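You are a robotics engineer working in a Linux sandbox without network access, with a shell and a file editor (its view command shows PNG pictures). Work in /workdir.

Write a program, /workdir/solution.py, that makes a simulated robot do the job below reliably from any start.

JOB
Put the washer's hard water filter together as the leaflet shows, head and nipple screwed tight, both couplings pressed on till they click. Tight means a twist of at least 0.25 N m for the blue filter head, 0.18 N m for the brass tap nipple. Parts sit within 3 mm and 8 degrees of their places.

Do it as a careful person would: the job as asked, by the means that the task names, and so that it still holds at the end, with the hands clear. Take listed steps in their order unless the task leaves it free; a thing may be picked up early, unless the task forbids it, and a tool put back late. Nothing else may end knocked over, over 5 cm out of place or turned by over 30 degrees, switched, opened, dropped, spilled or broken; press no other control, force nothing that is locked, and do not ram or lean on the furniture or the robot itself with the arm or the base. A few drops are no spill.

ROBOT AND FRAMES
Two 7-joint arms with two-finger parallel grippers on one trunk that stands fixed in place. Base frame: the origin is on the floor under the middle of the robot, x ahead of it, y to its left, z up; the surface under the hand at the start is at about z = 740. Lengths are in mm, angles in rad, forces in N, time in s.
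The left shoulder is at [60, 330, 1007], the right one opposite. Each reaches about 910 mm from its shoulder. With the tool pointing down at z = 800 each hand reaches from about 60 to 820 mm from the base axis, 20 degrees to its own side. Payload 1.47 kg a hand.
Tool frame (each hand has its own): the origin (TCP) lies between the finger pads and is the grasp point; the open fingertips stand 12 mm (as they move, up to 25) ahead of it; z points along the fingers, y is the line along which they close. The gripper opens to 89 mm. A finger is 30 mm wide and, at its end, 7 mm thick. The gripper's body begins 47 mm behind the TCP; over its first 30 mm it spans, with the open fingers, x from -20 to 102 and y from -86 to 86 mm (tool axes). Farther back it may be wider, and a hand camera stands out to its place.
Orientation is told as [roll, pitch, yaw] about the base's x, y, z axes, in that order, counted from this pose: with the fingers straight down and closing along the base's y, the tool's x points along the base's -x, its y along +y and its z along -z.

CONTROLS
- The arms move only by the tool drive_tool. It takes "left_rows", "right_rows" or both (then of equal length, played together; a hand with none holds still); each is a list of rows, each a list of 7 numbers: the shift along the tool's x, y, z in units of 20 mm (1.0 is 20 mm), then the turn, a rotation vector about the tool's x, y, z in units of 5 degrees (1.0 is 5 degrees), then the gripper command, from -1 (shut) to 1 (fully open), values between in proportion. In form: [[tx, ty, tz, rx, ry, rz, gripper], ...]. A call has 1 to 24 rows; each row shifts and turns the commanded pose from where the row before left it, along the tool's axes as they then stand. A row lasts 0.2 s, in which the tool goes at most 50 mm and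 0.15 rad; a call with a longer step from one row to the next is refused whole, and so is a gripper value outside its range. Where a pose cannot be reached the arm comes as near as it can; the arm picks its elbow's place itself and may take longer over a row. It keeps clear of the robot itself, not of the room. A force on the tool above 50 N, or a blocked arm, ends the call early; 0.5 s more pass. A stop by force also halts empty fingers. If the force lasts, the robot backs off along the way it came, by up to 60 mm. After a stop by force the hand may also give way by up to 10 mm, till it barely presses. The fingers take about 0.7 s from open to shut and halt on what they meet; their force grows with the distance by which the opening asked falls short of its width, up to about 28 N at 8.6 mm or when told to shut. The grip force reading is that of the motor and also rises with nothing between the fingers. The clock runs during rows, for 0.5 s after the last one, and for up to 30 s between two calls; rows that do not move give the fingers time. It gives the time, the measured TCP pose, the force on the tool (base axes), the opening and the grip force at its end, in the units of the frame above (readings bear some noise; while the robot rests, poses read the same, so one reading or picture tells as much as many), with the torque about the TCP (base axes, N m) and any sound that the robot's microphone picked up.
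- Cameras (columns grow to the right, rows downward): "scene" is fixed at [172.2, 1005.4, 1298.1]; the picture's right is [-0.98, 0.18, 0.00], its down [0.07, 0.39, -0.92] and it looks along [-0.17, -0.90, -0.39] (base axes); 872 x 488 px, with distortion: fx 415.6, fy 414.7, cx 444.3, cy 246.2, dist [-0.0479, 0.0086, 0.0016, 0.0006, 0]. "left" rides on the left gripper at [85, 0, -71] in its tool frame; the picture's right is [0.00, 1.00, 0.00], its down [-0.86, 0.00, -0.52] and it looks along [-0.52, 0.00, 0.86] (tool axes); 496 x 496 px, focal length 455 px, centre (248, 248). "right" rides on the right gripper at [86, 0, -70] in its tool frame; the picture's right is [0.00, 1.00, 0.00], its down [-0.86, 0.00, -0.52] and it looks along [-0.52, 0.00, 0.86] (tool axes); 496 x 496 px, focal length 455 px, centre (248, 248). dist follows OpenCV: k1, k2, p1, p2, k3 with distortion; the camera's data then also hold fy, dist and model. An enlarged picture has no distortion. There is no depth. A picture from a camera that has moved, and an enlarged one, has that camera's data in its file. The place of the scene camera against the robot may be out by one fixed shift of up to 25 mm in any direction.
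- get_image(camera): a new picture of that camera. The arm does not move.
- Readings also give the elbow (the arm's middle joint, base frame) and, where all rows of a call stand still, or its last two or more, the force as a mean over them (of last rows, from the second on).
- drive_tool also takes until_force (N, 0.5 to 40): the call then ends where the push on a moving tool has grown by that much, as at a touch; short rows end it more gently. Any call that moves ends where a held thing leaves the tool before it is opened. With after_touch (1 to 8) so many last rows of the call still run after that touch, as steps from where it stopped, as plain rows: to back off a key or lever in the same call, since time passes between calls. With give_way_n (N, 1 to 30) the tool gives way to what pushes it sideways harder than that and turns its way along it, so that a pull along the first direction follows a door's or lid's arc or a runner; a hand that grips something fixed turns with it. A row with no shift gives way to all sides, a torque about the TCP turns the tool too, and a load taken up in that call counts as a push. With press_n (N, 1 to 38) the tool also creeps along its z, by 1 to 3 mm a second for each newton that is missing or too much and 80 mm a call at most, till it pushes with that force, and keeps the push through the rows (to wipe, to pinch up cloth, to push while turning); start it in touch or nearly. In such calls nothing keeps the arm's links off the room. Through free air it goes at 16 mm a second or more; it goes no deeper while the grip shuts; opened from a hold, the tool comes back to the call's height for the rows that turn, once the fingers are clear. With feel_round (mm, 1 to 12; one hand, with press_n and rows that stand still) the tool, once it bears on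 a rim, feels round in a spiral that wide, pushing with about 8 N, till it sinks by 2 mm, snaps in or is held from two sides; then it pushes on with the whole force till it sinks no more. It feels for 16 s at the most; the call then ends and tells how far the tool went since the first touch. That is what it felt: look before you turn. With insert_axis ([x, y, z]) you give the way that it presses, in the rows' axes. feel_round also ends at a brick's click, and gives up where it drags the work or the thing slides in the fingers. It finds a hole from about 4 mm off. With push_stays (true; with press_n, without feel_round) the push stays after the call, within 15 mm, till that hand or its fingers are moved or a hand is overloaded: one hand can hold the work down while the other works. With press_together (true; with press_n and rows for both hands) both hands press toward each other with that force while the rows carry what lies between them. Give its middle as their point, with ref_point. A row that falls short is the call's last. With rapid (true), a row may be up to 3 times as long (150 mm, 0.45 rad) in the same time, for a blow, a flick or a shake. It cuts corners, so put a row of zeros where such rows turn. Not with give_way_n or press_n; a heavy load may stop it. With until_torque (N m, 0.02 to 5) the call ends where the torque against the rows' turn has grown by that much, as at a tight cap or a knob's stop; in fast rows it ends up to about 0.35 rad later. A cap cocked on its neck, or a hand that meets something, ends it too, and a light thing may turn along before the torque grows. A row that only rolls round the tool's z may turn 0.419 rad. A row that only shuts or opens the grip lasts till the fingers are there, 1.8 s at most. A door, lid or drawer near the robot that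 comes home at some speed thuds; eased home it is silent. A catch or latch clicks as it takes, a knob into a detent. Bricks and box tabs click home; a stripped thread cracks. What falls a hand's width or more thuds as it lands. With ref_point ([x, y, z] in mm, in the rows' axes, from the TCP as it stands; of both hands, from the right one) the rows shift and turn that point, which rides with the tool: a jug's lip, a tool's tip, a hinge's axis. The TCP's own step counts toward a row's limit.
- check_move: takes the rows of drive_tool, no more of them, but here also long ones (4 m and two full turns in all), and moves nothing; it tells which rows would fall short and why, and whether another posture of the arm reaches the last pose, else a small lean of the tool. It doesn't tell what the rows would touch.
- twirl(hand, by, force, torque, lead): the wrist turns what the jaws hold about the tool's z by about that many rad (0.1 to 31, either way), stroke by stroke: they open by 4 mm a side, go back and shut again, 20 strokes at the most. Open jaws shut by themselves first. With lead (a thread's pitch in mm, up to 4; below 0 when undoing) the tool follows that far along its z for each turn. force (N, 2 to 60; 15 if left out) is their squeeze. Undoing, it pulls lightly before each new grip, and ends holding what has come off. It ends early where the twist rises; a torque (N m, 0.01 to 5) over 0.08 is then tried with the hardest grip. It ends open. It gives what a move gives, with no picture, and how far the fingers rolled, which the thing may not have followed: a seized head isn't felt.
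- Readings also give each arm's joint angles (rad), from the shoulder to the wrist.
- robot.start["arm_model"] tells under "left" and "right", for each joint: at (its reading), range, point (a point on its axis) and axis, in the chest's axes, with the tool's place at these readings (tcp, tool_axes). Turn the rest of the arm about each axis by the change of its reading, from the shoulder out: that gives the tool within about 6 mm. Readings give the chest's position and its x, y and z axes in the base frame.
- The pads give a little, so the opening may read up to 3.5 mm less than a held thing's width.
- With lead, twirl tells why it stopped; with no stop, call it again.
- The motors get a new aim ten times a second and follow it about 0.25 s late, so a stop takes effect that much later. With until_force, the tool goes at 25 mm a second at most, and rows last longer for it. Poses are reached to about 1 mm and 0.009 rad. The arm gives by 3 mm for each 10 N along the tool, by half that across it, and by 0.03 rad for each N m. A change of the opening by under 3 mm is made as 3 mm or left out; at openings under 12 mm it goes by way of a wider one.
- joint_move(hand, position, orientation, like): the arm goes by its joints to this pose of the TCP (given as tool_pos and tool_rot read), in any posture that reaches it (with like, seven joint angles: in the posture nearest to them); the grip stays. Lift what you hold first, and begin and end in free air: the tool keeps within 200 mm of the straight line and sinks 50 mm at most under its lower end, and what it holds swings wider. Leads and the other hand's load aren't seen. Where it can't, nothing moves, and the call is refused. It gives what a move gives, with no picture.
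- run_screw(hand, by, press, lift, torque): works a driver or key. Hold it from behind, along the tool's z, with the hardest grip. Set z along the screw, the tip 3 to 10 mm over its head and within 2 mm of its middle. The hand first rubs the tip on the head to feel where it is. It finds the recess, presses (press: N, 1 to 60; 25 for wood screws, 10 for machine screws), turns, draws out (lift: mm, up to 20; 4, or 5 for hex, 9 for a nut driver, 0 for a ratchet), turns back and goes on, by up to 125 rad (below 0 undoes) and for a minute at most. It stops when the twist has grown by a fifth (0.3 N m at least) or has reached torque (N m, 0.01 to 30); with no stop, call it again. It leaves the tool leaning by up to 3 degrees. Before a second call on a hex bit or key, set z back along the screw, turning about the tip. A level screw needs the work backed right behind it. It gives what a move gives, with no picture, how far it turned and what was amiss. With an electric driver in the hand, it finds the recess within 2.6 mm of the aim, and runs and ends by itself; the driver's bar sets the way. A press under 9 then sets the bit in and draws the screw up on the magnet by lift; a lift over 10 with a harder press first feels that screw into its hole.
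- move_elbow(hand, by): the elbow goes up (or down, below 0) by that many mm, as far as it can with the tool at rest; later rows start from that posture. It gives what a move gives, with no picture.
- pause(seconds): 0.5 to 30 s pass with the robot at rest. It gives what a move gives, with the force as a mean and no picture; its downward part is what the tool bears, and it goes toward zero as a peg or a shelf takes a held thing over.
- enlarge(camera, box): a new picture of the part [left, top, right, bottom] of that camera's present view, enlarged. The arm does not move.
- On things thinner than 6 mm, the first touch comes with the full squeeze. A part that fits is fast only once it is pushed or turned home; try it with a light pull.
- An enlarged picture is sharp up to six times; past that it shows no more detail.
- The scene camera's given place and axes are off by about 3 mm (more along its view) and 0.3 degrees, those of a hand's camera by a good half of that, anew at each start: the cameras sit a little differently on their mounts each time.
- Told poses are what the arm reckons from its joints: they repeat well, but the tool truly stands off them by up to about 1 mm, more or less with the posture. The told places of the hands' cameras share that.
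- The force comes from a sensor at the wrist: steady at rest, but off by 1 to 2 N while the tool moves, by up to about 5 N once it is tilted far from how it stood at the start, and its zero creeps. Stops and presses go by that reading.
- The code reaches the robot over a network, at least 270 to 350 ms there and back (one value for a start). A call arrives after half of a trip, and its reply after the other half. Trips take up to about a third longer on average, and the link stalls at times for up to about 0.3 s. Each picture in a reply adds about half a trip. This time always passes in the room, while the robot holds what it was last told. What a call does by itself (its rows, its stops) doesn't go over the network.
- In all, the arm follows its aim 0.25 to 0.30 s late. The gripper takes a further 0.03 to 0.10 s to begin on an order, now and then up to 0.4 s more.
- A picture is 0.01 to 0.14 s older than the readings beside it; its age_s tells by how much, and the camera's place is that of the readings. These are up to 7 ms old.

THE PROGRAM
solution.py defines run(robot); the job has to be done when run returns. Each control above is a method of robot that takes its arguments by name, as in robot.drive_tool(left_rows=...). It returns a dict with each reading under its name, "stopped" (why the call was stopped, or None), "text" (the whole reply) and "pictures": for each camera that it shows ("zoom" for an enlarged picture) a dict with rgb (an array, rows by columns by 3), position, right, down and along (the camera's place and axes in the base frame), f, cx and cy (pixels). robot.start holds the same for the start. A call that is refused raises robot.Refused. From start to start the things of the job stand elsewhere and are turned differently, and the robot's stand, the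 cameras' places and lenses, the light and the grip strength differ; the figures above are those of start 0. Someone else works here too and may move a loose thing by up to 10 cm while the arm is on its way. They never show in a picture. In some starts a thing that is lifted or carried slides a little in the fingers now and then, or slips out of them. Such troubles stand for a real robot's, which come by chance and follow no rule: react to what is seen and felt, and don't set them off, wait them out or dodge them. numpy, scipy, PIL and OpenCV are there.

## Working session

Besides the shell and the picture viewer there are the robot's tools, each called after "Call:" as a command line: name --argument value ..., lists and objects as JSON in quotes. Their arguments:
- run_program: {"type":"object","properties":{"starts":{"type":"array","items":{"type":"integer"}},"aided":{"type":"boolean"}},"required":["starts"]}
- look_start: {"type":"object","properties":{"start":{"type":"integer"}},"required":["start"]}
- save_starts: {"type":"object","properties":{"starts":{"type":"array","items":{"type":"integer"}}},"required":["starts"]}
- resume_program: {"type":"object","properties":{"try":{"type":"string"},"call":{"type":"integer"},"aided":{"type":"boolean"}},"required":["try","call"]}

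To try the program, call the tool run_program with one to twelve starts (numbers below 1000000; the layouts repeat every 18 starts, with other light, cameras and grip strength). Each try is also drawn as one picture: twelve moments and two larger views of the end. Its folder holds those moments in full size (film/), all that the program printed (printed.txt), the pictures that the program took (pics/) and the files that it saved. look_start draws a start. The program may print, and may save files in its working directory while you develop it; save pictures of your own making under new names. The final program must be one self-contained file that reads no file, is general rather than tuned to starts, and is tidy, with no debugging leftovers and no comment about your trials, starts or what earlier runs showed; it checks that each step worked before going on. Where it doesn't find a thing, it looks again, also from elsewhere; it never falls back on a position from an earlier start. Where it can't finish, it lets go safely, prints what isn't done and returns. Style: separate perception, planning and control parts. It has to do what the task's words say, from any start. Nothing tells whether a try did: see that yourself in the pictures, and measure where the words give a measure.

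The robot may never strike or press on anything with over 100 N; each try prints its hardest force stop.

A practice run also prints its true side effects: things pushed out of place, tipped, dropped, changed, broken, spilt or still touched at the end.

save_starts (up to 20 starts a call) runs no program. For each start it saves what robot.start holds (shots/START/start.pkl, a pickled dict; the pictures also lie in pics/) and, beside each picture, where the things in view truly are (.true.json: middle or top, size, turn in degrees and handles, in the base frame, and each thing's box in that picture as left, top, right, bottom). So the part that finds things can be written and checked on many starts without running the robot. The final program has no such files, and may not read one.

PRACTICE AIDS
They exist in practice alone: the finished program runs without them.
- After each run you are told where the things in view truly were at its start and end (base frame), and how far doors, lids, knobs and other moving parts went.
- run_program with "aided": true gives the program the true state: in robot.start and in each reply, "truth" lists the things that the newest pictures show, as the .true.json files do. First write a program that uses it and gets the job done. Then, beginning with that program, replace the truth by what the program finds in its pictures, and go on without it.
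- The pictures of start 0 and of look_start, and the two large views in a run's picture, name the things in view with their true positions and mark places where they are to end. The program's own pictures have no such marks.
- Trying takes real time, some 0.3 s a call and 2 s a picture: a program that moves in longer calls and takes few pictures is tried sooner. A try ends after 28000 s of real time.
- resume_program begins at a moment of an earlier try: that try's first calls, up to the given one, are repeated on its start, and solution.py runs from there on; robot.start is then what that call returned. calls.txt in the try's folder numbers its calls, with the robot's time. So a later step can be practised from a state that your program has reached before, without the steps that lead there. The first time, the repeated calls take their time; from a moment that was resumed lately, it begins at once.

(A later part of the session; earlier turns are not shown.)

Call:
run_program --starts '[2,3,4,5,6,7,9,11,13,15,16,17]' --aided true

```text
start 2: the program ran to its end; ended at 658 s after 252 calls; force stops 0; side effects: none; picture: runs/060_start2/film.png
truly, at the start (base frame, mm): clear filter bowl middle [487.0, -245.0, 791.0], turned -97.0 degrees; steel strainer middle [621.0, -31.0, 746.0], turned 12.0 degrees; white pleated cartridge middle [395.0, 6.0, 758.0], turned 134.0 degrees; green divider middle [518.0, 36.0, 746.0], turned 99.0 degrees; orange descaler cartridge middle [634.0, 185.0, 753.0], turned 106.0 degrees; black sealing ring middle [610.0, 77.0, 755.0], turned -82.0 degrees; red screen washer middle [549.0, -69.0, 747.0], turned -42.0 degrees; blue filter head middle [678.0, -250.0, 755.0], turned -15.0 degrees; brass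 tap nipple middle [679.0, -73.0, 754.0], turned 85.0 degrees; yellow hose coupling middle [501.0, -346.0, 752.0], turned 24.0 degrees; grey hose coupling middle [394.0, -89.0, 752.0], turned 152.0 degrees; wooden ring rest middle [610.0, 77.0, 746.0], turned -82.0 degrees; white guide roller middle [640.0, 420.0, 748.0], turned -90.0 degrees
truly, at the end (base frame, mm): clear filter bowl middle [444.0, 139.0, 791.0], turned 79.0 degrees; steel strainer middle [621.0, -31.0, 746.0], turned 12.0 degrees; white pleated cartridge middle [395.0, 6.0, 758.0], turned 134.0 degrees; green divider middle [518.0, 36.0, 746.0], turned 99.0 degrees; orange descaler cartridge middle [661.0, 180.0, 753.0], turned 61.0 degrees; black sealing ring middle [501.0, -141.0, 742.0], turned 11.0 degrees; red screen washer middle [540.0, -60.0, 747.0], turned 108.0 degrees; blue filter head middle [678.0, -250.0, 755.0], turned -15.0 degrees; brass tap nipple middle [681.0, -73.0, 754.0], turned 10.0 degrees; yellow hose coupling middle [751.0, -115.0, 752.0], turned 179.0 degrees; grey hose coupling middle [394.0, -89.0, 752.0], turned 152.0 degrees; wooden ring rest middle [604.0, 75.0, 746.0], turned -79.0 degrees; white guide roller middle [640.0, 420.0, 748.0], turned -90.0 degrees; wing nut middle [752.0, 435.0, 750.0], turned -75.0 degrees; black spacer middle [695.0, 465.0, 749.0], turned -90.0 degrees; white guide roller middle [640.0, 470.0, 748.0], turned -90.0 degrees
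DROP screen washer rest call 71
  GOT IT
NO DROP yellow coupling rest
DROP orange cartridge rest call 217
Trying again: the fingers missed the orange cartridge.
Trying again: the orange cartridge is not where it was.
  GOT IT

start 3: the program ran to its end; ended at 586 s after 267 calls; force stops 0; side effects: none; picture: runs/060_start3/film.png
truly, at the start (base frame, mm): clear filter bowl middle [427.0, -190.0, 791.0], turned 178.0 degrees; steel strainer middle [597.0, -159.0, 746.0], turned -6.0 degrees; white pleated cartridge middle [421.0, 139.0, 758.0], turned 92.0 degrees; green divider middle [458.0, 62.0, 746.0], turned -132.0 degrees; orange descaler cartridge middle [541.0, 236.0, 753.0], turned -10.0 degrees; black sealing ring middle [571.0, 31.0, 755.0], turned -74.0 degrees; red screen washer middle [475.0, -271.0, 747.0], turned -19.0 degrees; blue filter head middle [404.0, -81.0, 755.0], turned -97.0 degrees; brass tap nipple middle [616.0, -211.0, 754.0], turned 177.0 degrees; yellow hose coupling middle [438.0, -383.0, 752.0], turned 170.0 degrees; grey hose coupling middle [586.0, -359.0, 752.0], turned -152.0 degrees; wooden ring rest middle [571.0, 31.0, 746.0], turned -74.0 degrees; leaflet middle [825.0, -19.0, 873.0], turned -70.0 degrees
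truly, at the end (base frame, mm): clear filter bowl middle [364.0, 40.0, 791.0], turned 75.0 degrees; white pleated cartridge middle [421.0, 139.0, 758.0], turned 92.0 degrees; green divider middle [420.0, -180.0, 746.0], turned 177.0 degrees; orange descaler cartridge middle [541.0, 236.0, 753.0], turned -10.0 degrees; black sealing ring middle [521.0, -120.0, 742.0], turned -74.0 degrees; red screen washer middle [500.0, -261.0, 747.0], turned -154.0 degrees; blue filter head middle [294.0, -54.0, 756.0], turned -37.0 degrees; yellow hose coupling middle [438.0, -383.0, 752.0], turned 170.0 degrees; grey hose coupling middle [586.0, -359.0, 752.0], turned -152.0 degrees; wooden ring rest middle [573.0, 29.0, 746.0], turned -76.0 degrees; leaflet middle [825.0, -19.0, 873.0], turned -70.0 degrees
NO DROP filter head base
DROP green divider rest call 122
Trying again: the fingers missed the green divider.
Trying again: the fingers missed the green divider.
  GOT IT
DROP screen washer base call 180
Trying again: the fingers missed the screen washer.
Trying again: the fingers missed the screen washer.
Trying again: the fingers missed the screen washer.
Trying again: the fingers missed the screen washer.
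Trying again: the fingers missed the screen washer.
  FAILED too many tries

start 4: the program ran to its end; ended at 523 s after 225 calls; force stops 0; side effects: none; picture: runs/060_start4/film.png
truly, at the start (base frame, mm): clear filter bowl middle [603.0, -294.0, 791.0], turned -89.0 degrees; steel strainer middle [609.0, -168.0, 746.0], turned 10.0 degrees; white pleated cartridge middle [487.0, -291.0, 758.0], turned -59.0 degrees; green divider middle [670.0, -219.0, 746.0], turned -1.0 degrees; orange descaler cartridge middle [504.0, -207.0, 753.0], turned 176.0 degrees; black sealing ring middle [652.0, -2.0, 755.0], turned -69.0 degrees; red screen washer middle [693.0, -492.0, 747.0], turned 164.0 degrees; blue filter head middle [510.0, -437.0, 755.0], turned 42.0 degrees; brass tap nipple middle [755.0, -292.0, 754.0], turned -52.0 degrees; yellow hose coupling middle [476.0, -42.0, 752.0], turned 95.0 degrees; grey hose coupling middle [517.0, -141.0, 752.0], turned -164.0 degrees; wooden ring rest middle [652.0, -2.0, 746.0], turned -69.0 degrees
truly, at the end (base frame, mm): clear filter bowl middle [526.0, 80.0, 791.0], turned 75.0 degrees; steel strainer middle [622.0, -120.0, 746.0], turned 103.0 degrees; white pleated cartridge middle [487.0, -291.0, 758.0], turned -59.0 degrees; green divider middle [670.0, -219.0, 746.0], turned -1.0 degrees; orange descaler cartridge middle [540.0, -420.0, 753.0], turned 100.0 degrees; black sealing ring middle [600.0, -261.0, 742.0], turned 23.0 degrees; red screen washer middle [621.0, -380.0, 747.0], turned 9.0 degrees; blue filter head middle [661.0, 182.0, 755.0], turned 40.0 degrees; brass tap nipple middle [755.0, -292.0, 754.0], turned -52.0 degrees; yellow hose coupling middle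 [476.0, -42.0, 752.0], turned 95.0 degrees; grey hose coupling middle [517.0, -141.0, 752.0], turned -164.0 degrees; wooden ring rest middle [642.0, -7.0, 746.0], turned -56.0 degrees
DROP screen washer base call 70
  GOT IT
DROP filter head rest call 109
  GOT IT
DROP steel strainer base call 147
  GOT IT
DROP orange cartridge rest call 191
  GOT IT

start 5: the program ran to its end; ended at 407 s after 173 calls; force stops 0; side effects: none; picture: runs/060_start5/film.png
truly, at the start (base frame, mm): clear filter bowl middle [700.0, -211.0, 791.0], turned -115.0 degrees; steel strainer middle [650.0, 156.0, 746.0], turned -124.0 degrees; white pleated cartridge middle [703.0, 90.0, 758.0], turned 7.0 degrees; green divider middle [539.0, -118.0, 746.0], turned -80.0 degrees; orange descaler cartridge middle [646.0, 245.0, 753.0], turned -144.0 degrees; black sealing ring middle [754.0, -6.0, 755.0], turned -72.0 degrees; red screen washer middle [563.0, -384.0, 747.0], turned 87.0 degrees; blue filter head middle [615.0, -41.0, 755.0], turned 134.0 degrees; brass tap nipple middle [500.0, -218.0, 754.0], turned 157.0 degrees; yellow hose coupling middle [605.0, -133.0, 752.0], turned -81.0 degrees; grey hose coupling middle [603.0, -428.0, 752.0], turned -145.0 degrees
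truly, at the end (base frame, mm): clear filter bowl middle [523.0, 40.0, 791.0], turned 74.0 degrees; steel strainer middle [650.0, 156.0, 746.0], turned -124.0 degrees; white pleated cartridge middle [703.0, 90.0, 758.0], turned 7.0 degrees; green divider middle [539.0, -118.0, 746.0], turned -80.0 degrees; orange descaler cartridge middle [646.0, 245.0, 753.0], turned -144.0 degrees; black sealing ring middle [600.0, -281.0, 742.0], turned -165.0 degrees; red screen washer middle [540.0, 180.0, 747.0], turned -84.0 degrees; blue filter head middle [615.0, -41.0, 755.0], turned 134.0 degrees; brass tap nipple middle [500.0, -218.0, 754.0], turned 157.0 degrees; yellow hose coupling middle [605.0, -133.0, 752.0], turned -81.0 degrees; grey hose coupling middle [603.0, -428.0, 752.0], turned -145.0 degrees; wooden ring rest middle [754.0, -7.0, 746.0], turned -73.0 degrees; white guide roller middle [740.0, 420.0, 748.0], turned -90.0 degrees; white guide roller middle [740.0, 470.0, 748.0], turned -90.0 degrees
Trying again: the sealing ring has slipped.
DROP screen washer base call 97
Trying again: the fingers missed the screen washer.
Trying again: the fingers missed the screen washer.
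Trying again: the fingers missed the screen washer.
Trying again: the fingers missed the screen washer.
Trying again: the fingers missed the screen washer.
  FAILED too many tries

start 6: the program ran to its end; ended at 369 s after 160 calls; force stops 0; side effects: none; picture: runs/060_start6/film.png
truly, at the start (base frame, mm): clear filter bowl middle [630.0, -109.0, 791.0], turned -92.0 degrees; steel strainer middle [452.0, -100.0, 746.0], turned 119.0 degrees; white pleated cartridge middle [676.0, -233.0, 758.0], turned -46.0 degrees; green divider middle [581.0, 12.0, 746.0], turned -169.0 degrees; orange descaler cartridge middle [466.0, -175.0, 753.0], turned -162.0 degrees; black sealing ring middle [700.0, 13.0, 755.0], turned -91.0 degrees; red screen washer middle [508.0, -76.0, 747.0], turned -164.0 degrees; blue filter head middle [661.0, -382.0, 755.0], turned -74.0 degrees; brass tap nipple middle [543.0, -197.0, 754.0], turned -12.0 degrees; yellow hose coupling middle [708.0, -163.0, 752.0], turned 178.0 degrees; grey hose coupling middle [454.0, -358.0, 752.0], turned 86.0 degrees; wooden ring rest middle [700.0, 13.0, 746.0], turned -91.0 degrees
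truly, at the end (base frame, mm): clear filter bowl middle [544.0, -81.0, 791.0], turned 77.0 degrees; steel strainer middle [452.0, -100.0, 746.0], turned 119.0 degrees; green divider middle [581.0, 12.0, 746.0], turned -169.0 degrees; orange descaler cartridge middle [466.0, -175.0, 753.0], turned -162.0 degrees; black sealing ring middle [620.0, 179.0, 742.0], turned -29.0 degrees; red screen washer middle [563.0, -76.0, 759.0], turned 177.0 degrees; blue filter head middle [661.0, -382.0, 755.0], turned -74.0 degrees; brass tap nipple middle [543.0, -197.0, 754.0], turned -12.0 degrees; yellow hose coupling middle [708.0, -163.0, 752.0], turned 178.0 degrees; grey hose coupling middle [454.0, -358.0, 752.0], turned 86.0 degrees; wooden ring rest middle [699.0, 14.0, 746.0], turned -91.0 degrees; leaflet middle [888.0, -229.0, 873.0], turned -101.0 degrees
DROP screen washer base call 74
Trying again: no way to get at the screen washer.
Trying again: no way to get at the screen washer.
Trying again: the screen washer is not where it was.
Trying again: the fingers missed the screen washer.
Trying again: no way to get at the screen washer.
  FAILED too many tries

start 7: the program ran to its end; ended at 618 s after 291 calls; force stops 0; side effects: none; picture: runs/060_start7/film.png
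truly, at the start (base frame, mm): clear filter bowl middle [551.0, -101.0, 791.0], turned 41.0 degrees; steel strainer middle [428.0, -184.0, 746.0], turned 60.0 degrees; white pleated cartridge middle [589.0, 191.0, 758.0], turned -177.0 degrees; green divider middle [382.0, 59.0, 746.0], turned -66.0 degrees; orange descaler cartridge middle [669.0, -173.0, 753.0], turned 135.0 degrees; black sealing ring middle [717.0, 7.0, 755.0], turned -120.0 degrees; red screen washer middle [373.0, -126.0, 747.0], turned 120.0 degrees; blue filter head middle [537.0, 30.0, 755.0], turned 124.0 degrees; brass tap nipple middle [748.0, -89.0, 754.0], turned 107.0 degrees; yellow hose coupling middle [558.0, -245.0, 752.0], turned 148.0 degrees; grey hose coupling middle [549.0, -403.0, 752.0], turned 104.0 degrees
truly, at the end (base frame, mm): clear filter bowl middle [443.0, -40.0, 791.0], turned 77.0 degrees; steel strainer middle [428.0, -184.0, 746.0], turned 60.0 degrees; white pleated cartridge middle [589.0, 191.0, 758.0], turned -177.0 degrees; green divider middle [481.0, 141.0, 746.0], turned -73.0 degrees; orange descaler cartridge middle [620.0, -119.0, 753.0], turned -159.0 degrees; black sealing ring middle [640.0, 80.0, 742.0], turned -36.0 degrees; red screen washer middle [640.0, -320.0, 747.0], turned 107.0 degrees; blue filter head middle [539.0, 31.0, 755.0], turned 125.0 degrees; brass tap nipple middle [748.0, -89.0, 754.0], turned 107.0 degrees; yellow hose coupling middle [560.0, -219.0, 763.0], turned -7.0 degrees; grey hose coupling middle [549.0, -403.0, 752.0], turned 104.0 degrees; wooden ring rest middle [714.0, 9.0, 746.0], turned -120.0 degrees; leaflet middle [896.0, -120.0, 873.0], turned -86.0 degrees
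DROP screen washer base call 73
  GOT IT
DROP green divider base call 126
Trying again: the green divider is not where it was.
  GOT IT
DROP yellow coupling base call 212
  GOT IT
DROP orange cartridge rest call 239
  GOT IT

start 9: the program ran to its end; ended at 331 s after 152 calls; force stops 0; side effects: none; picture: runs/060_start9/film.png
truly, at the start (base frame, mm): clear filter bowl middle [473.0, -362.0, 791.0], turned 57.0 degrees; steel strainer middle [448.0, 104.0, 746.0], turned 106.0 degrees; white pleated cartridge middle [400.0, -25.0, 758.0], turned 108.0 degrees; green divider middle [521.0, -232.0, 746.0], turned -121.0 degrees; orange descaler cartridge middle [585.0, 201.0, 753.0], turned -41.0 degrees; black sealing ring middle [607.0, 67.0, 755.0], turned -74.0 degrees; red screen washer middle [454.0, 16.0, 747.0], turned -67.0 degrees; blue filter head middle [615.0, -146.0, 755.0], turned 11.0 degrees; brass tap nipple middle [543.0, -75.0, 754.0], turned 125.0 degrees; yellow hose coupling middle [407.0, -156.0, 752.0], turned 172.0 degrees; grey hose coupling middle [527.0, -170.0, 752.0], turned -109.0 degrees; wooden ring rest middle [607.0, 67.0, 746.0], turned -74.0 degrees
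truly, at the end (base frame, mm): clear filter bowl middle [350.0, 38.0, 791.0], turned 55.0 degrees; steel strainer middle [448.0, 104.0, 746.0], turned 106.0 degrees; white pleated cartridge middle [400.0, -25.0, 758.0], turned 108.0 degrees; green divider middle [521.0, -232.0, 746.0], turned -121.0 degrees; orange descaler cartridge middle [585.0, 201.0, 753.0], turned -41.0 degrees; black sealing ring middle [607.0, 67.0, 755.0], turned -74.0 degrees; red screen washer middle [519.0, -360.0, 747.0], turned -169.0 degrees; blue filter head middle [615.0, -146.0, 755.0], turned 11.0 degrees; brass tap nipple middle [543.0, -75.0, 754.0], turned 125.0 degrees; yellow hose coupling middle [407.0, -156.0, 752.0], turned 172.0 degrees; grey hose coupling middle [527.0, -170.0, 752.0], turned -109.0 degrees; wooden ring rest middle [607.0, 67.0, 746.0], turned -74.0 degrees; leaflet middle [792.0, 27.0, 873.0], turned -90.0 degrees
Trying again: the filter bowl met something where it was to stand.
DROP screen washer rest call 74
Trying again: the fingers missed the screen washer.
Trying again: the fingers missed the screen washer.
Trying again: the fingers missed the screen washer.
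Trying again: the fingers missed the screen washer.
  FAILED too many tries

start 11: the program ran to its end; ended at 675 s after 302 calls; force stops 0; side effects: none; picture: runs/060_start11/film.png
truly, at the start (base frame, mm): clear filter bowl middle [349.0, -226.0, 791.0], turned 73.0 degrees; steel strainer middle [267.0, -239.0, 746.0], turned -102.0 degrees; white pleated cartridge middle [553.0, -189.0, 758.0], turned 146.0 degrees; green divider middle [369.0, -92.0, 746.0], turned -137.0 degrees; orange descaler cartridge middle [469.0, -84.0, 753.0], turned -89.0 degrees; black sealing ring middle [569.0, -9.0, 755.0], turned -90.0 degrees; blue filter head middle [555.0, -413.0, 755.0], turned -121.0 degrees; brass tap nipple middle [412.0, -336.0, 754.0], turned 72.0 degrees; yellow hose coupling middle [436.0, -194.0, 752.0], turned 163.0 degrees; grey hose coupling middle [282.0, -346.0, 752.0], turned 144.0 degrees; wooden ring rest middle [569.0, -9.0, 746.0], turned -90.0 degrees; leaflet middle [755.0, -161.0, 873.0], turned -90.0 degrees
truly, at the end (base frame, mm): clear filter bowl middle [444.0, 59.0, 791.0], turned 75.0 degrees; steel strainer middle [267.0, -239.0, 746.0], turned -102.0 degrees; white pleated cartridge middle [560.0, 180.0, 758.0], turned 86.0 degrees; green divider middle [640.0, 100.0, 746.0], turned -78.0 degrees; orange descaler cartridge middle [539.0, -140.0, 753.0], turned 80.0 degrees; black sealing ring middle [569.0, -8.0, 755.0], turned -91.0 degrees; red screen washer middle [565.0, -6.0, 751.0], turned -102.0 degrees; blue filter head middle [555.0, -413.0, 755.0], turned -121.0 degrees; brass tap nipple middle [412.0, -336.0, 754.0], turned 72.0 degrees; yellow hose coupling middle [436.0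, -194.0, 752.0], turned 163.0 degrees; grey hose coupling middle [282.0, -346.0, 752.0], turned 144.0 degrees; wooden ring rest middle [568.0, -7.0, 746.0], turned -91.0 degrees; leaflet middle [755.0, -161.0, 873.0], turned -90.0 degrees; white guide roller middle [540.0, 370.0, 748.0], turned -90.0 degrees; wing nut middle [652.0, 385.0, 750.0], turned -75.0 degrees; white guide roller middle [540.0, 470.0, 748.0], turned -90.0 degrees
DROP white cartridge base call 58
  GOT IT
DROP green divider rest call 110
Trying again: the green divider is not where it was.
  GOT IT
DROP orange cartridge base call 173
  GOT IT
DROP screen washer rest call 227
Trying again: the fingers missed the screen washer.
Trying again: the fingers missed the screen washer.
Trying again: the fingers missed the screen washer.
Trying again: the fingers missed the screen washer.
Trying again: the fingers missed the screen washer.
  FAILED too many tries

start 13: the program ran to its end; ended at 1071 s after 385 calls; force stops 0; side effects: filter strainer on the floor; picture: runs/060_start13/film.png
truly, at the start (base frame, mm): clear filter bowl middle [562.0, -154.0, 791.0], turned 52.0 degrees; steel strainer middle [626.0, 74.0, 746.0], turned 143.0 degrees; white pleated cartridge middle [524.0, 90.0, 758.0], turned -138.0 degrees; green divider middle [354.0, 16.0, 746.0], turned 86.0 degrees; orange descaler cartridge middle [349.0, -229.0, 753.0], turned 37.0 degrees; black sealing ring middle [554.0, -28.0, 755.0], turned -115.0 degrees; red screen washer middle [564.0, -266.0, 747.0], turned 65.0 degrees; blue filter head middle [396.0, -52.0, 755.0], turned -176.0 degrees; brass tap nipple middle [480.0, -402.0, 754.0], turned 15.0 degrees; yellow hose coupling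 middle [685.0, -410.0, 752.0], turned 24.0 degrees; grey hose coupling middle [580.0, -359.0, 752.0], turned -119.0 degrees; wooden ring rest middle [554.0, -28.0, 746.0], turned -115.0 degrees; leaflet middle [797.0, -148.0, 873.0], turned -87.0 degrees; white guide roller middle [590.0, 370.0, 748.0], turned -90.0 degrees
truly, at the end (base frame, mm): clear filter bowl middle [473.0, -83.0, 791.0], turned 75.0 degrees; white pleated cartridge middle [524.0, 90.0, 758.0], turned -138.0 degrees; green divider middle [581.0, 180.0, 746.0], turned 62.0 degrees; orange descaler cartridge middle [349.0, -229.0, 753.0], turned 37.0 degrees; black sealing ring middle [552.0, -28.0, 755.0], turned -115.0 degrees; red screen washer middle [564.0, -266.0, 747.0], turned 65.0 degrees; blue filter head middle [396.0, -52.0, 755.0], turned -176.0 degrees; yellow hose coupling middle [685.0, -410.0, 752.0], turned 24.0 degrees; grey hose coupling middle [580.0, -359.0, 752.0], turned -119.0 degrees; wooden ring rest middle [551.0, -29.0, 746.0], turned -116.0 degrees; leaflet middle [797.0, -148.0, 873.0], turned -87.0 degrees
DROP green divider rest call 58
  GOT IT
DROP steel strainer base call 108
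Trying again: the fingers missed the steel strainer.
Trying again: the steel strainer has slipped.
Trying again: the steel strainer is nowhere to be seen.
Trying again: the steel strainer is nowhere to be seen.
Trying again: the filter bowl has slipped.
  FAILED too many tries

start 15: the program ran to its end; ended at 517 s after 228 calls; force stops 0; side effects: none; picture: runs/060_start15/film.png
truly, at the start (base frame, mm): clear filter bowl middle [563.0, -153.0, 791.0], turned 83.0 degrees; steel strainer middle [388.0, -145.0, 746.0], turned 91.0 degrees; white pleated cartridge middle [531.0, 224.0, 758.0], turned 39.0 degrees; green divider middle [407.0, -210.0, 746.0], turned -133.0 degrees; orange descaler cartridge middle [652.0, -81.0, 753.0], turned -39.0 degrees; black sealing ring middle [646.0, 10.0, 755.0], turned -61.0 degrees; red screen washer middle [510.0, -366.0, 747.0], turned 88.0 degrees; blue filter head middle [425.0, -47.0, 755.0], turned -168.0 degrees; brass tap nipple middle [640.0, -240.0, 754.0], turned -24.0 degrees; yellow hose coupling middle [506.0, -305.0, 752.0], turned -113.0 degrees; grey hose coupling middle [645.0, -316.0, 752.0], turned -40.0 degrees; wooden ring rest middle [646.0, 10.0, 746.0], turned -61.0 degrees
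truly, at the end (base frame, mm): 
DROP green divider rest call 57
  GOT IT
DROP steel strainer base call 99
  GOT IT
DROP white cartridge rest call 150
  GOT IT
DROP orange cartridge base call 204
  GOT IT

start 16: the program ran to its end; ended at 389 s after 185 calls; force stops 0; side effects: none; picture: runs/060_start16/film.png
truly, at the start (base frame, mm): clear filter bowl middle [569.0, -373.0, 791.0], turned -110.0 degrees; steel strainer middle [373.0, -199.0, 746.0], turned 130.0 degrees; white pleated cartridge middle [378.0, 74.0, 758.0], turned -22.0 degrees; green divider middle [295.0, -79.0, 746.0], turned -161.0 degrees; orange descaler cartridge middle [486.0, -158.0, 753.0], turned -66.0 degrees; black sealing ring middle [480.0, 33.0, 755.0], turned -94.0 degrees; red screen washer middle [356.0, -317.0, 747.0], turned -84.0 degrees; blue filter head middle [421.0, -69.0, 755.0], turned 68.0 degrees; brass tap nipple middle [282.0, -387.0, 754.0], turned -13.0 degrees; yellow hose coupling middle [440.0, -272.0, 752.0], turned -65.0 degrees; grey hose coupling middle [528.0, -52.0, 752.0], turned -144.0 degrees; wooden ring rest middle [480.0, 33.0, 746.0], turned -94.0 degrees
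truly, at the end (base frame, mm): clear filter bowl middle [366.0, 199.0, 791.0], turned 69.0 degrees; steel strainer middle [373.0, -199.0, 746.0], turned 130.0 degrees; white pleated cartridge middle [378.0, 74.0, 758.0], turned -22.0 degrees; green divider middle [295.0, -79.0, 746.0], turned -161.0 degrees; orange descaler cartridge middle [478.0, 34.0, 766.0], turned 66.0 degrees; black sealing ring middle [561.0, -240.0, 742.0], turned -126.0 degrees; red screen washer middle [561.0, 180.0, 747.0], turned -172.0 degrees; blue filter head middle [421.0, -69.0, 755.0], turned 68.0 degrees; brass tap nipple middle [282.0, -387.0, 754.0], turned -13.0 degrees; yellow hose coupling middle [440.0, -272.0, 752.0], turned -65.0 degrees; grey hose coupling middle [528.0, -52.0, 752.0], turned -144.0 degrees; wooden ring rest middle [481.0, 34.0, 746.0], turned -94.0 degrees; leaflet middle [795.0, -67.0, 873.0], turned -77.0 degrees; white guide roller middle [540.0, 420.0, 748.0], turned -90.0 degrees; white guide roller middle [540.0, 520.0, 748.0], turned -90.0 degrees; white guide roller middle [540.0, 470.0, 748.0], turned -90.0 degrees
DROP screen washer base call 74
  GOT IT
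DROP orange cartridge rest call 112
Trying again: the orange cartridge is not where it was.
Trying again: the orange cartridge is not where it was.
Trying again: the orange cartridge is not where it was.
Trying again: the orange cartridge is not where it was.
Trying again: the orange cartridge is not where it was.
  FAILED too many tries

start 17: the program ran to its end; ended at 499 s after 229 calls; force stops 0; side effects: none; picture: runs/060_start17/film.png
truly, at the start (base frame, mm): clear filter bowl middle [402.0, -53.0, 791.0], turned -22.0 degrees; steel strainer middle [407.0, -204.0, 746.0], turned -70.0 degrees; white pleated cartridge middle [397.0, 179.0, 758.0], turned 128.0 degrees; green divider middle [495.0, 106.0, 746.0], turned 16.0 degrees; orange descaler cartridge middle [634.0, -99.0, 753.0], turned -28.0 degrees; black sealing ring middle [583.0, 34.0, 755.0], turned -98.0 degrees; red screen washer middle [604.0, -272.0, 747.0], turned -65.0 degrees; blue filter head middle [527.0, -403.0, 755.0], turned 49.0 degrees; brass tap nipple middle [476.0, -263.0, 754.0], turned -26.0 degrees; yellow hose coupling middle [557.0, -186.0, 752.0], turned 151.0 degrees; grey hose coupling middle [556.0, -114.0, 752.0], turned -76.0 degrees; wooden ring rest middle [583.0, 34.0, 746.0], turned -98.0 degrees
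truly, at the end (base frame, mm): clear filter bowl middle [446.0, -21.0, 791.0], turned 75.0 degrees; steel strainer middle [407.0, -204.0, 746.0], turned -70.0 degrees; white pleated cartridge middle [561.0, 181.0, 758.0], turned -80.0 degrees; green divider middle [442.0, 161.0, 746.0], turned -24.0 degrees; orange descaler cartridge middle [641.0, -359.0, 753.0], turned 91.0 degrees; black sealing ring middle [580.0, 33.0, 755.0], turned -103.0 degrees; red screen washer middle [501.0, 100.0, 747.0], turned 17.0 degrees; blue filter head middle [527.0, -403.0, 755.0], turned 49.0 degrees; brass tap nipple middle [476.0, -263.0, 754.0], turned -26.0 degrees; yellow hose coupling middle [557.0, -186.0, 752.0], turned 151.0 degrees; grey hose coupling middle [556.0, -114.0, 752.0], turned -76.0 degrees; wooden ring rest middle [583.0, 34.0, 746.0], turned -99.0 degrees; leaflet middle [780.0, -45.0, 873.0], turned -88.0 degrees; white guide roller middle [590.0, 420.0, 748.0], turned -90.0 degrees; white guide roller middle [590.0, 470.0, 748.0], turned -90.0 degrees; wing nut middle [702.0, 435.0, 750.0], turned -75.0 degrees
DROP white cartridge base call 58
Trying again: the white cartridge does not show clearly in the hand.
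  GOT IT
DROP green divider rest call 124
  GOT IT
DROP orange cartridge base call 181
  GOT IT
DROP screen washer rest call 209
  GOT IT
```

```bash
cd /workdir; for s in 5 9; do echo "== $s"; awk '/DROPPED/{c=1} c' runs/060_start$s/log.txt | cut -c1-165 | sed 's/ T \[.*\] o/ o/' | sed -n 1,34p; done
```

```text
== 5
 100  240.5 DROPPED screen washer base
 101  241.8     R joint [526.2, 62.1, 924.4] h17 l1 dq0.00 F [-0.3, -0.4, 0.1] o 0.0 
 102  245.1     R joint [279.9, -364.9, 1079.7] h80 l0 dq0.03 F [0.3, 0.0, 0.4] o 0.0 
 103  248.3     L joint [481.2, 80.6, 1030.9] h180 l11 dq0.04 F [-0.6, -0.7, 0.0] o 88.8 
 105  248.3   identify p39 screen washer m0.71 at [576.   89.5 747.6] tilt 115.2 h-142 moved [0.1 0.  0. ] err [-2.  -0.5  0.6] true tilt 116
 105  248.3 TAKE left screen washer cost 10.9
 106  255.2     L rows1 g38 [481.4, 78.6, 1030.4] h180 l11 F [-0.3, -0.6, -0.3] o 37.9 
 107  260.1     L joint [612.6, 117.3, 835.5] h38 l30 dq0.01 F [-1.1, -1.0, -0.4] o 37.9 
 108  260.1   recheck p40 screen washer m0.92 at [580.6  92.3 747.6] tilt 116.1 h-143 moved [ 4.6  2.8 -0.1] err [2.6 2.3 0.6] true tilt 116
 109  262.1     L rows1 g38 [610.9, 114.8, 822.5] h37 l30 F [-1.1, -1.0, -0.2] o 37.9 
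 110  266.0     L rows10 g38 f5 [587.0, 97.7, 771.6] h37 l30 F [-0.7, -0.8, -0.2] o 37.9 
 111  267.4     L rows1 g9 [587.1, 97.6, 770.7] h37 l30 F [-0.8, -0.8, -0.2] o 18.8 
 112  268.9     L rows3 g9 [586.5, 97.1, 799.1] h37 l30 F [-1.3, -0.8, -0.8] o 18.8 
 113  268.9   fit_in_hand p41 screen washer m0.65 at [579.4  92.6 776.8] tilt 115.1 h-143 moved [0.  0.  1.3] err [ 2.4  2.6 -0.2] true tilt 116
 113  268.9 SET_DOWN left screen washer@[540.  180.  747.2] t115 h120 
 114  270.8     L joint [586.4, 97.1, 834.5] h37 l30 dq0.02 F [-0.6, -1.0, -0.6] o 18.8 
 115  273.2     L joint [544.4, 172.7, 797.3] h-60 l30 dq0.02 F [-0.5, -1.1, -0.4] o 18.8 
 116  276.3     L rows13 g9 f3.5 [544.0, 172.6, 769.7] h-60 l30 F [-0.3, -0.9, -0.3] o 18.8 stopped in row 10 
 117  277.8     L rows1 g37 [544.0, 172.6, 769.7] h-60 l30 F [-0.4, -1.0, -0.5] o 36.4 
 118  280.1     L rows7 g37 [562.4, 139.7, 834.2] h-60 l30 F [-0.4, -1.1, -0.5] o 36.4 
 118  280.1 TAKE left screen washer cost 9.2
 119  284.4     L joint [491.4, 264.4, 834.6] h-60 l60 dq0.04 F [-0.4, -0.6, 1.0] o 36.4 
 120  285.6     L joint [490.6, 265.1, 804.8] h-60 l60 dq0.04 F [-0.3, -0.3, 1.3] o 36.4 
 121  285.6   recheck p42 screen washer m0.76 at [535.7 184.7 747.2] tilt 116.0 h113 moved [-4.3  4.7 -0. ] err [-2.3  0.7  0.2] true tilt 116
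 122  287.4     L rows1 g37 [502.8, 263.3, 798.2] h-67 l60 F [-0.4, -0.4, 0.7] o 36.4 
 123  291.3     L rows10 g37 f5 [522.9, 215.2, 767.9] h-67 l60 F [-0.6, -0.5, 1.0] o 36.4 
 124  292.8     L rows1 g9 [522.5, 214.5, 767.7] h-67 l60 F [-0.4, -0.6, 0.8] o 8.8 
 124  292.8 TROUBLE Trouble the fingers missed the screen washer
 124  292.8 MAKE_SAFE
 125  294.0     L rows1 g21 [522.5, 214.5, 767.6] h-67 l60 F [-0.5, -0.5, 0.9] o 20.9 
 126  297.1     L rows6 g21 f15 [503.1, 258.9, 795.2] h-67 l60 F [-0.4, -0.8, 0.9] o 20.9 
 126  297.1 TAKE left screen washer cost 10.9
 127  302.8     L joint [505.5, 254.6, 828.3] h113 l40 dq0.04 F [-0.7, -0.5, 0.6] o 20.9 
 128  304.1     L rows1 g38 [505.4, 254.7, 828.1] h113 l40 F [-0.6, -0.5, 0.6] o 37.9 
== 9
  77  166.2 DROPPED screen washer rest
  78  167.9     R rows1 g89 [565.5, 51.2, 854.0] h-150 l17 F [-0.3, 0.0, -0.2] o 88.8 
  79  170.0     R joint [514.6, 46.0, 1030.8] h180 l11 dq0.01 F [-0.3, -0.2, 0.1] o 88.8 
  81  170.0   identify p29 screen washer m0.83 at [570.5  24.4 747.7] tilt 113.7 h50 moved [-0.5  0.1  0. ] err [-1.5  0.4  0.7] true tilt 116
  81  170.0 TAKE left screen washer cost 13.3
  82  176.6     L rows1 g38 [259.9, 529.8, 1079.9] h-50 l0 F [-0.3, 0.3, 0.3] o 38.4 
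  83  179.5     R joint [279.6, -364.8, 1079.8] h80 l0 dq0.03 F [-0.1, 0.1, 0.0] o 88.8 
  84  184.7     L joint [541.6, -10.7, 836.4] h50 l30 dq0.04 F [-0.4, 0.1, 0.8] o 38.0 
  85  184.7   recheck p30 screen washer m0.80 at [574.1  24.2 747.6] tilt 112.3 h44 moved [ 3.6 -0.2 -0. ] err [2.1 0.2 0.6] true tilt 116
  86  186.4     L rows1 g38 [546.8, -2.7, 823.8] h44 l30 F [-0.4, -0.2, 0.8] o 38.0 
  87  190.3     L rows10 g38 f5 [568.3, 19.2, 771.0] h44 l30 F [-0.5, 0.0, 0.4] o 38.0 
  88  191.8     L rows1 g9 [568.2, 18.9, 771.1] h44 l30 F [-0.4, -0.3, 0.5] o 18.8 
  89  193.3     L rows3 g9 [568.3, 19.1, 798.4] h44 l30 F [-0.7, 0.1, 0.8] o 18.8 
  90  193.3   fit_in_hand p31 screen washer m0.45 at [574.7  25.1 775.8] tilt 113.6 h44 moved [0.9 0.9 0. ] err [ 1.7  2.1 -0.2] true tilt 117
  90  193.3 SET_DOWN left screen washer@[500.   20.  747.4] t114 h90 
  91  195.8     L joint [500.1, 10.6, 799.5] h90 l30 dq0.04 F [-0.4, 0.6, 0.6] o 18.8 
  92  199.0     L rows13 g9 f3.5 [499.6, 11.1, 770.7] h90 l30 F [-0.2, 0.0, 0.9] o 18.8 stopped in row 10 
  93  200.3     L rows1 g37 [499.6, 11.1, 770.6] h90 l30 F [-0.2, 0.2, 0.6] o 37.2 
  94  202.6     L rows7 g37 [499.3, -26.5, 835.3] h90 l30 F [-0.5, 0.2, 0.4] o 37.2 
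  94  202.6 TAKE left screen washer cost 9.3
  95  209.7     L joint [500.1, 113.4, 874.9] h-90 l55 dq0.05 F [-0.4, 0.3, -0.4] o 37.2 
  96  211.0     L joint [500.7, 113.1, 811.8] h-90 l55 dq0.01 F [-0.2, 0.4, -0.5] o 37.2 
  97  211.0   recheck p32 screen washer m0.70 at [498.4  16.1 747.4] tilt 116.3 h91 moved [-1.6 -3.9 -0. ] err [-2.6 -0.9  0.4] true tilt 116
  98  212.9     L rows1 g37 [497.1, 97.2, 802.9] h-89 l55 F [-0.8, 0.2, -0.2] o 37.2 
  99  216.8     L rows10 g37 f5 [497.4, 47.4, 768.3] h-89 l55 F [-0.7, 0.2, -0.5] o 37.2 
 100  218.1     L rows1 g9 [497.5, 47.6, 768.3] h-89 l55 F [-0.6, 0.5, -0.5] o 8.4 
 100  218.1 TROUBLE Trouble the fingers missed the screen washer
 100  218.1 MAKE_SAFE
 101  219.4     L rows1 g20 [497.5, 47.6, 768.3] h-89 l55 F [-0.7, 0.3, -0.6] o 20.4 
 102  222.5     L rows6 g20 f15 [497.1, 92.3, 800.6] h-89 l55 F [-0.4, 0.4, -0.6] o 20.4 
 102  222.5 TAKE left screen washer cost 11.7
 103  228.2     L joint [496.9, 92.8, 828.4] h91 l40 dq0.02 F [-0.5, 0.7, -0.5] o 20.4 
 104  229.5     L rows1 g38 [497.3, 92.8, 828.3] h91 l40 F [-0.2, 0.5, -0.3] o 37.2 
 105  229.5   recheck p33 screen washer m0.72 at [501.3  26.1 747.3] tilt 120.0 h92 moved [ 2.8 10.  -0.1] err [0.3 9.1 0.3] true tilt 116
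```

```bash
cd /workdir; wc -l src/*.py; ls; ls bak | tail -20; cat dev/build.sh
```

```text
   130 src/0_head.py
   298 src/1_parts.py
   560 src/2_perception.py
   674 src/3_planning.py
   665 src/4_control.py
   164 src/5_job.py
  2491 total
bak
dev
pics
runs
shots
solution.py
src
start0
solution_clean_a.py
solution_clean_b.py
solution_clean_c.py
src_042
src_051
src_052
src_053
src_054
src_059
src_across
src_wall
#!/bin/bash
# usage: build.sh [tries]  (no argument: the clean program)
cd /workdir; cat src/[0-5]_*.py > solution.py
if [ -n "$1" ]; then cat dev/trace.py >> solution.py; echo "_TRIES = $1" >> solution.py; fi
python3 -c "import ast,sys; ast.parse(open('/workdir/solution.py').read())" && wc -l solution.py
```

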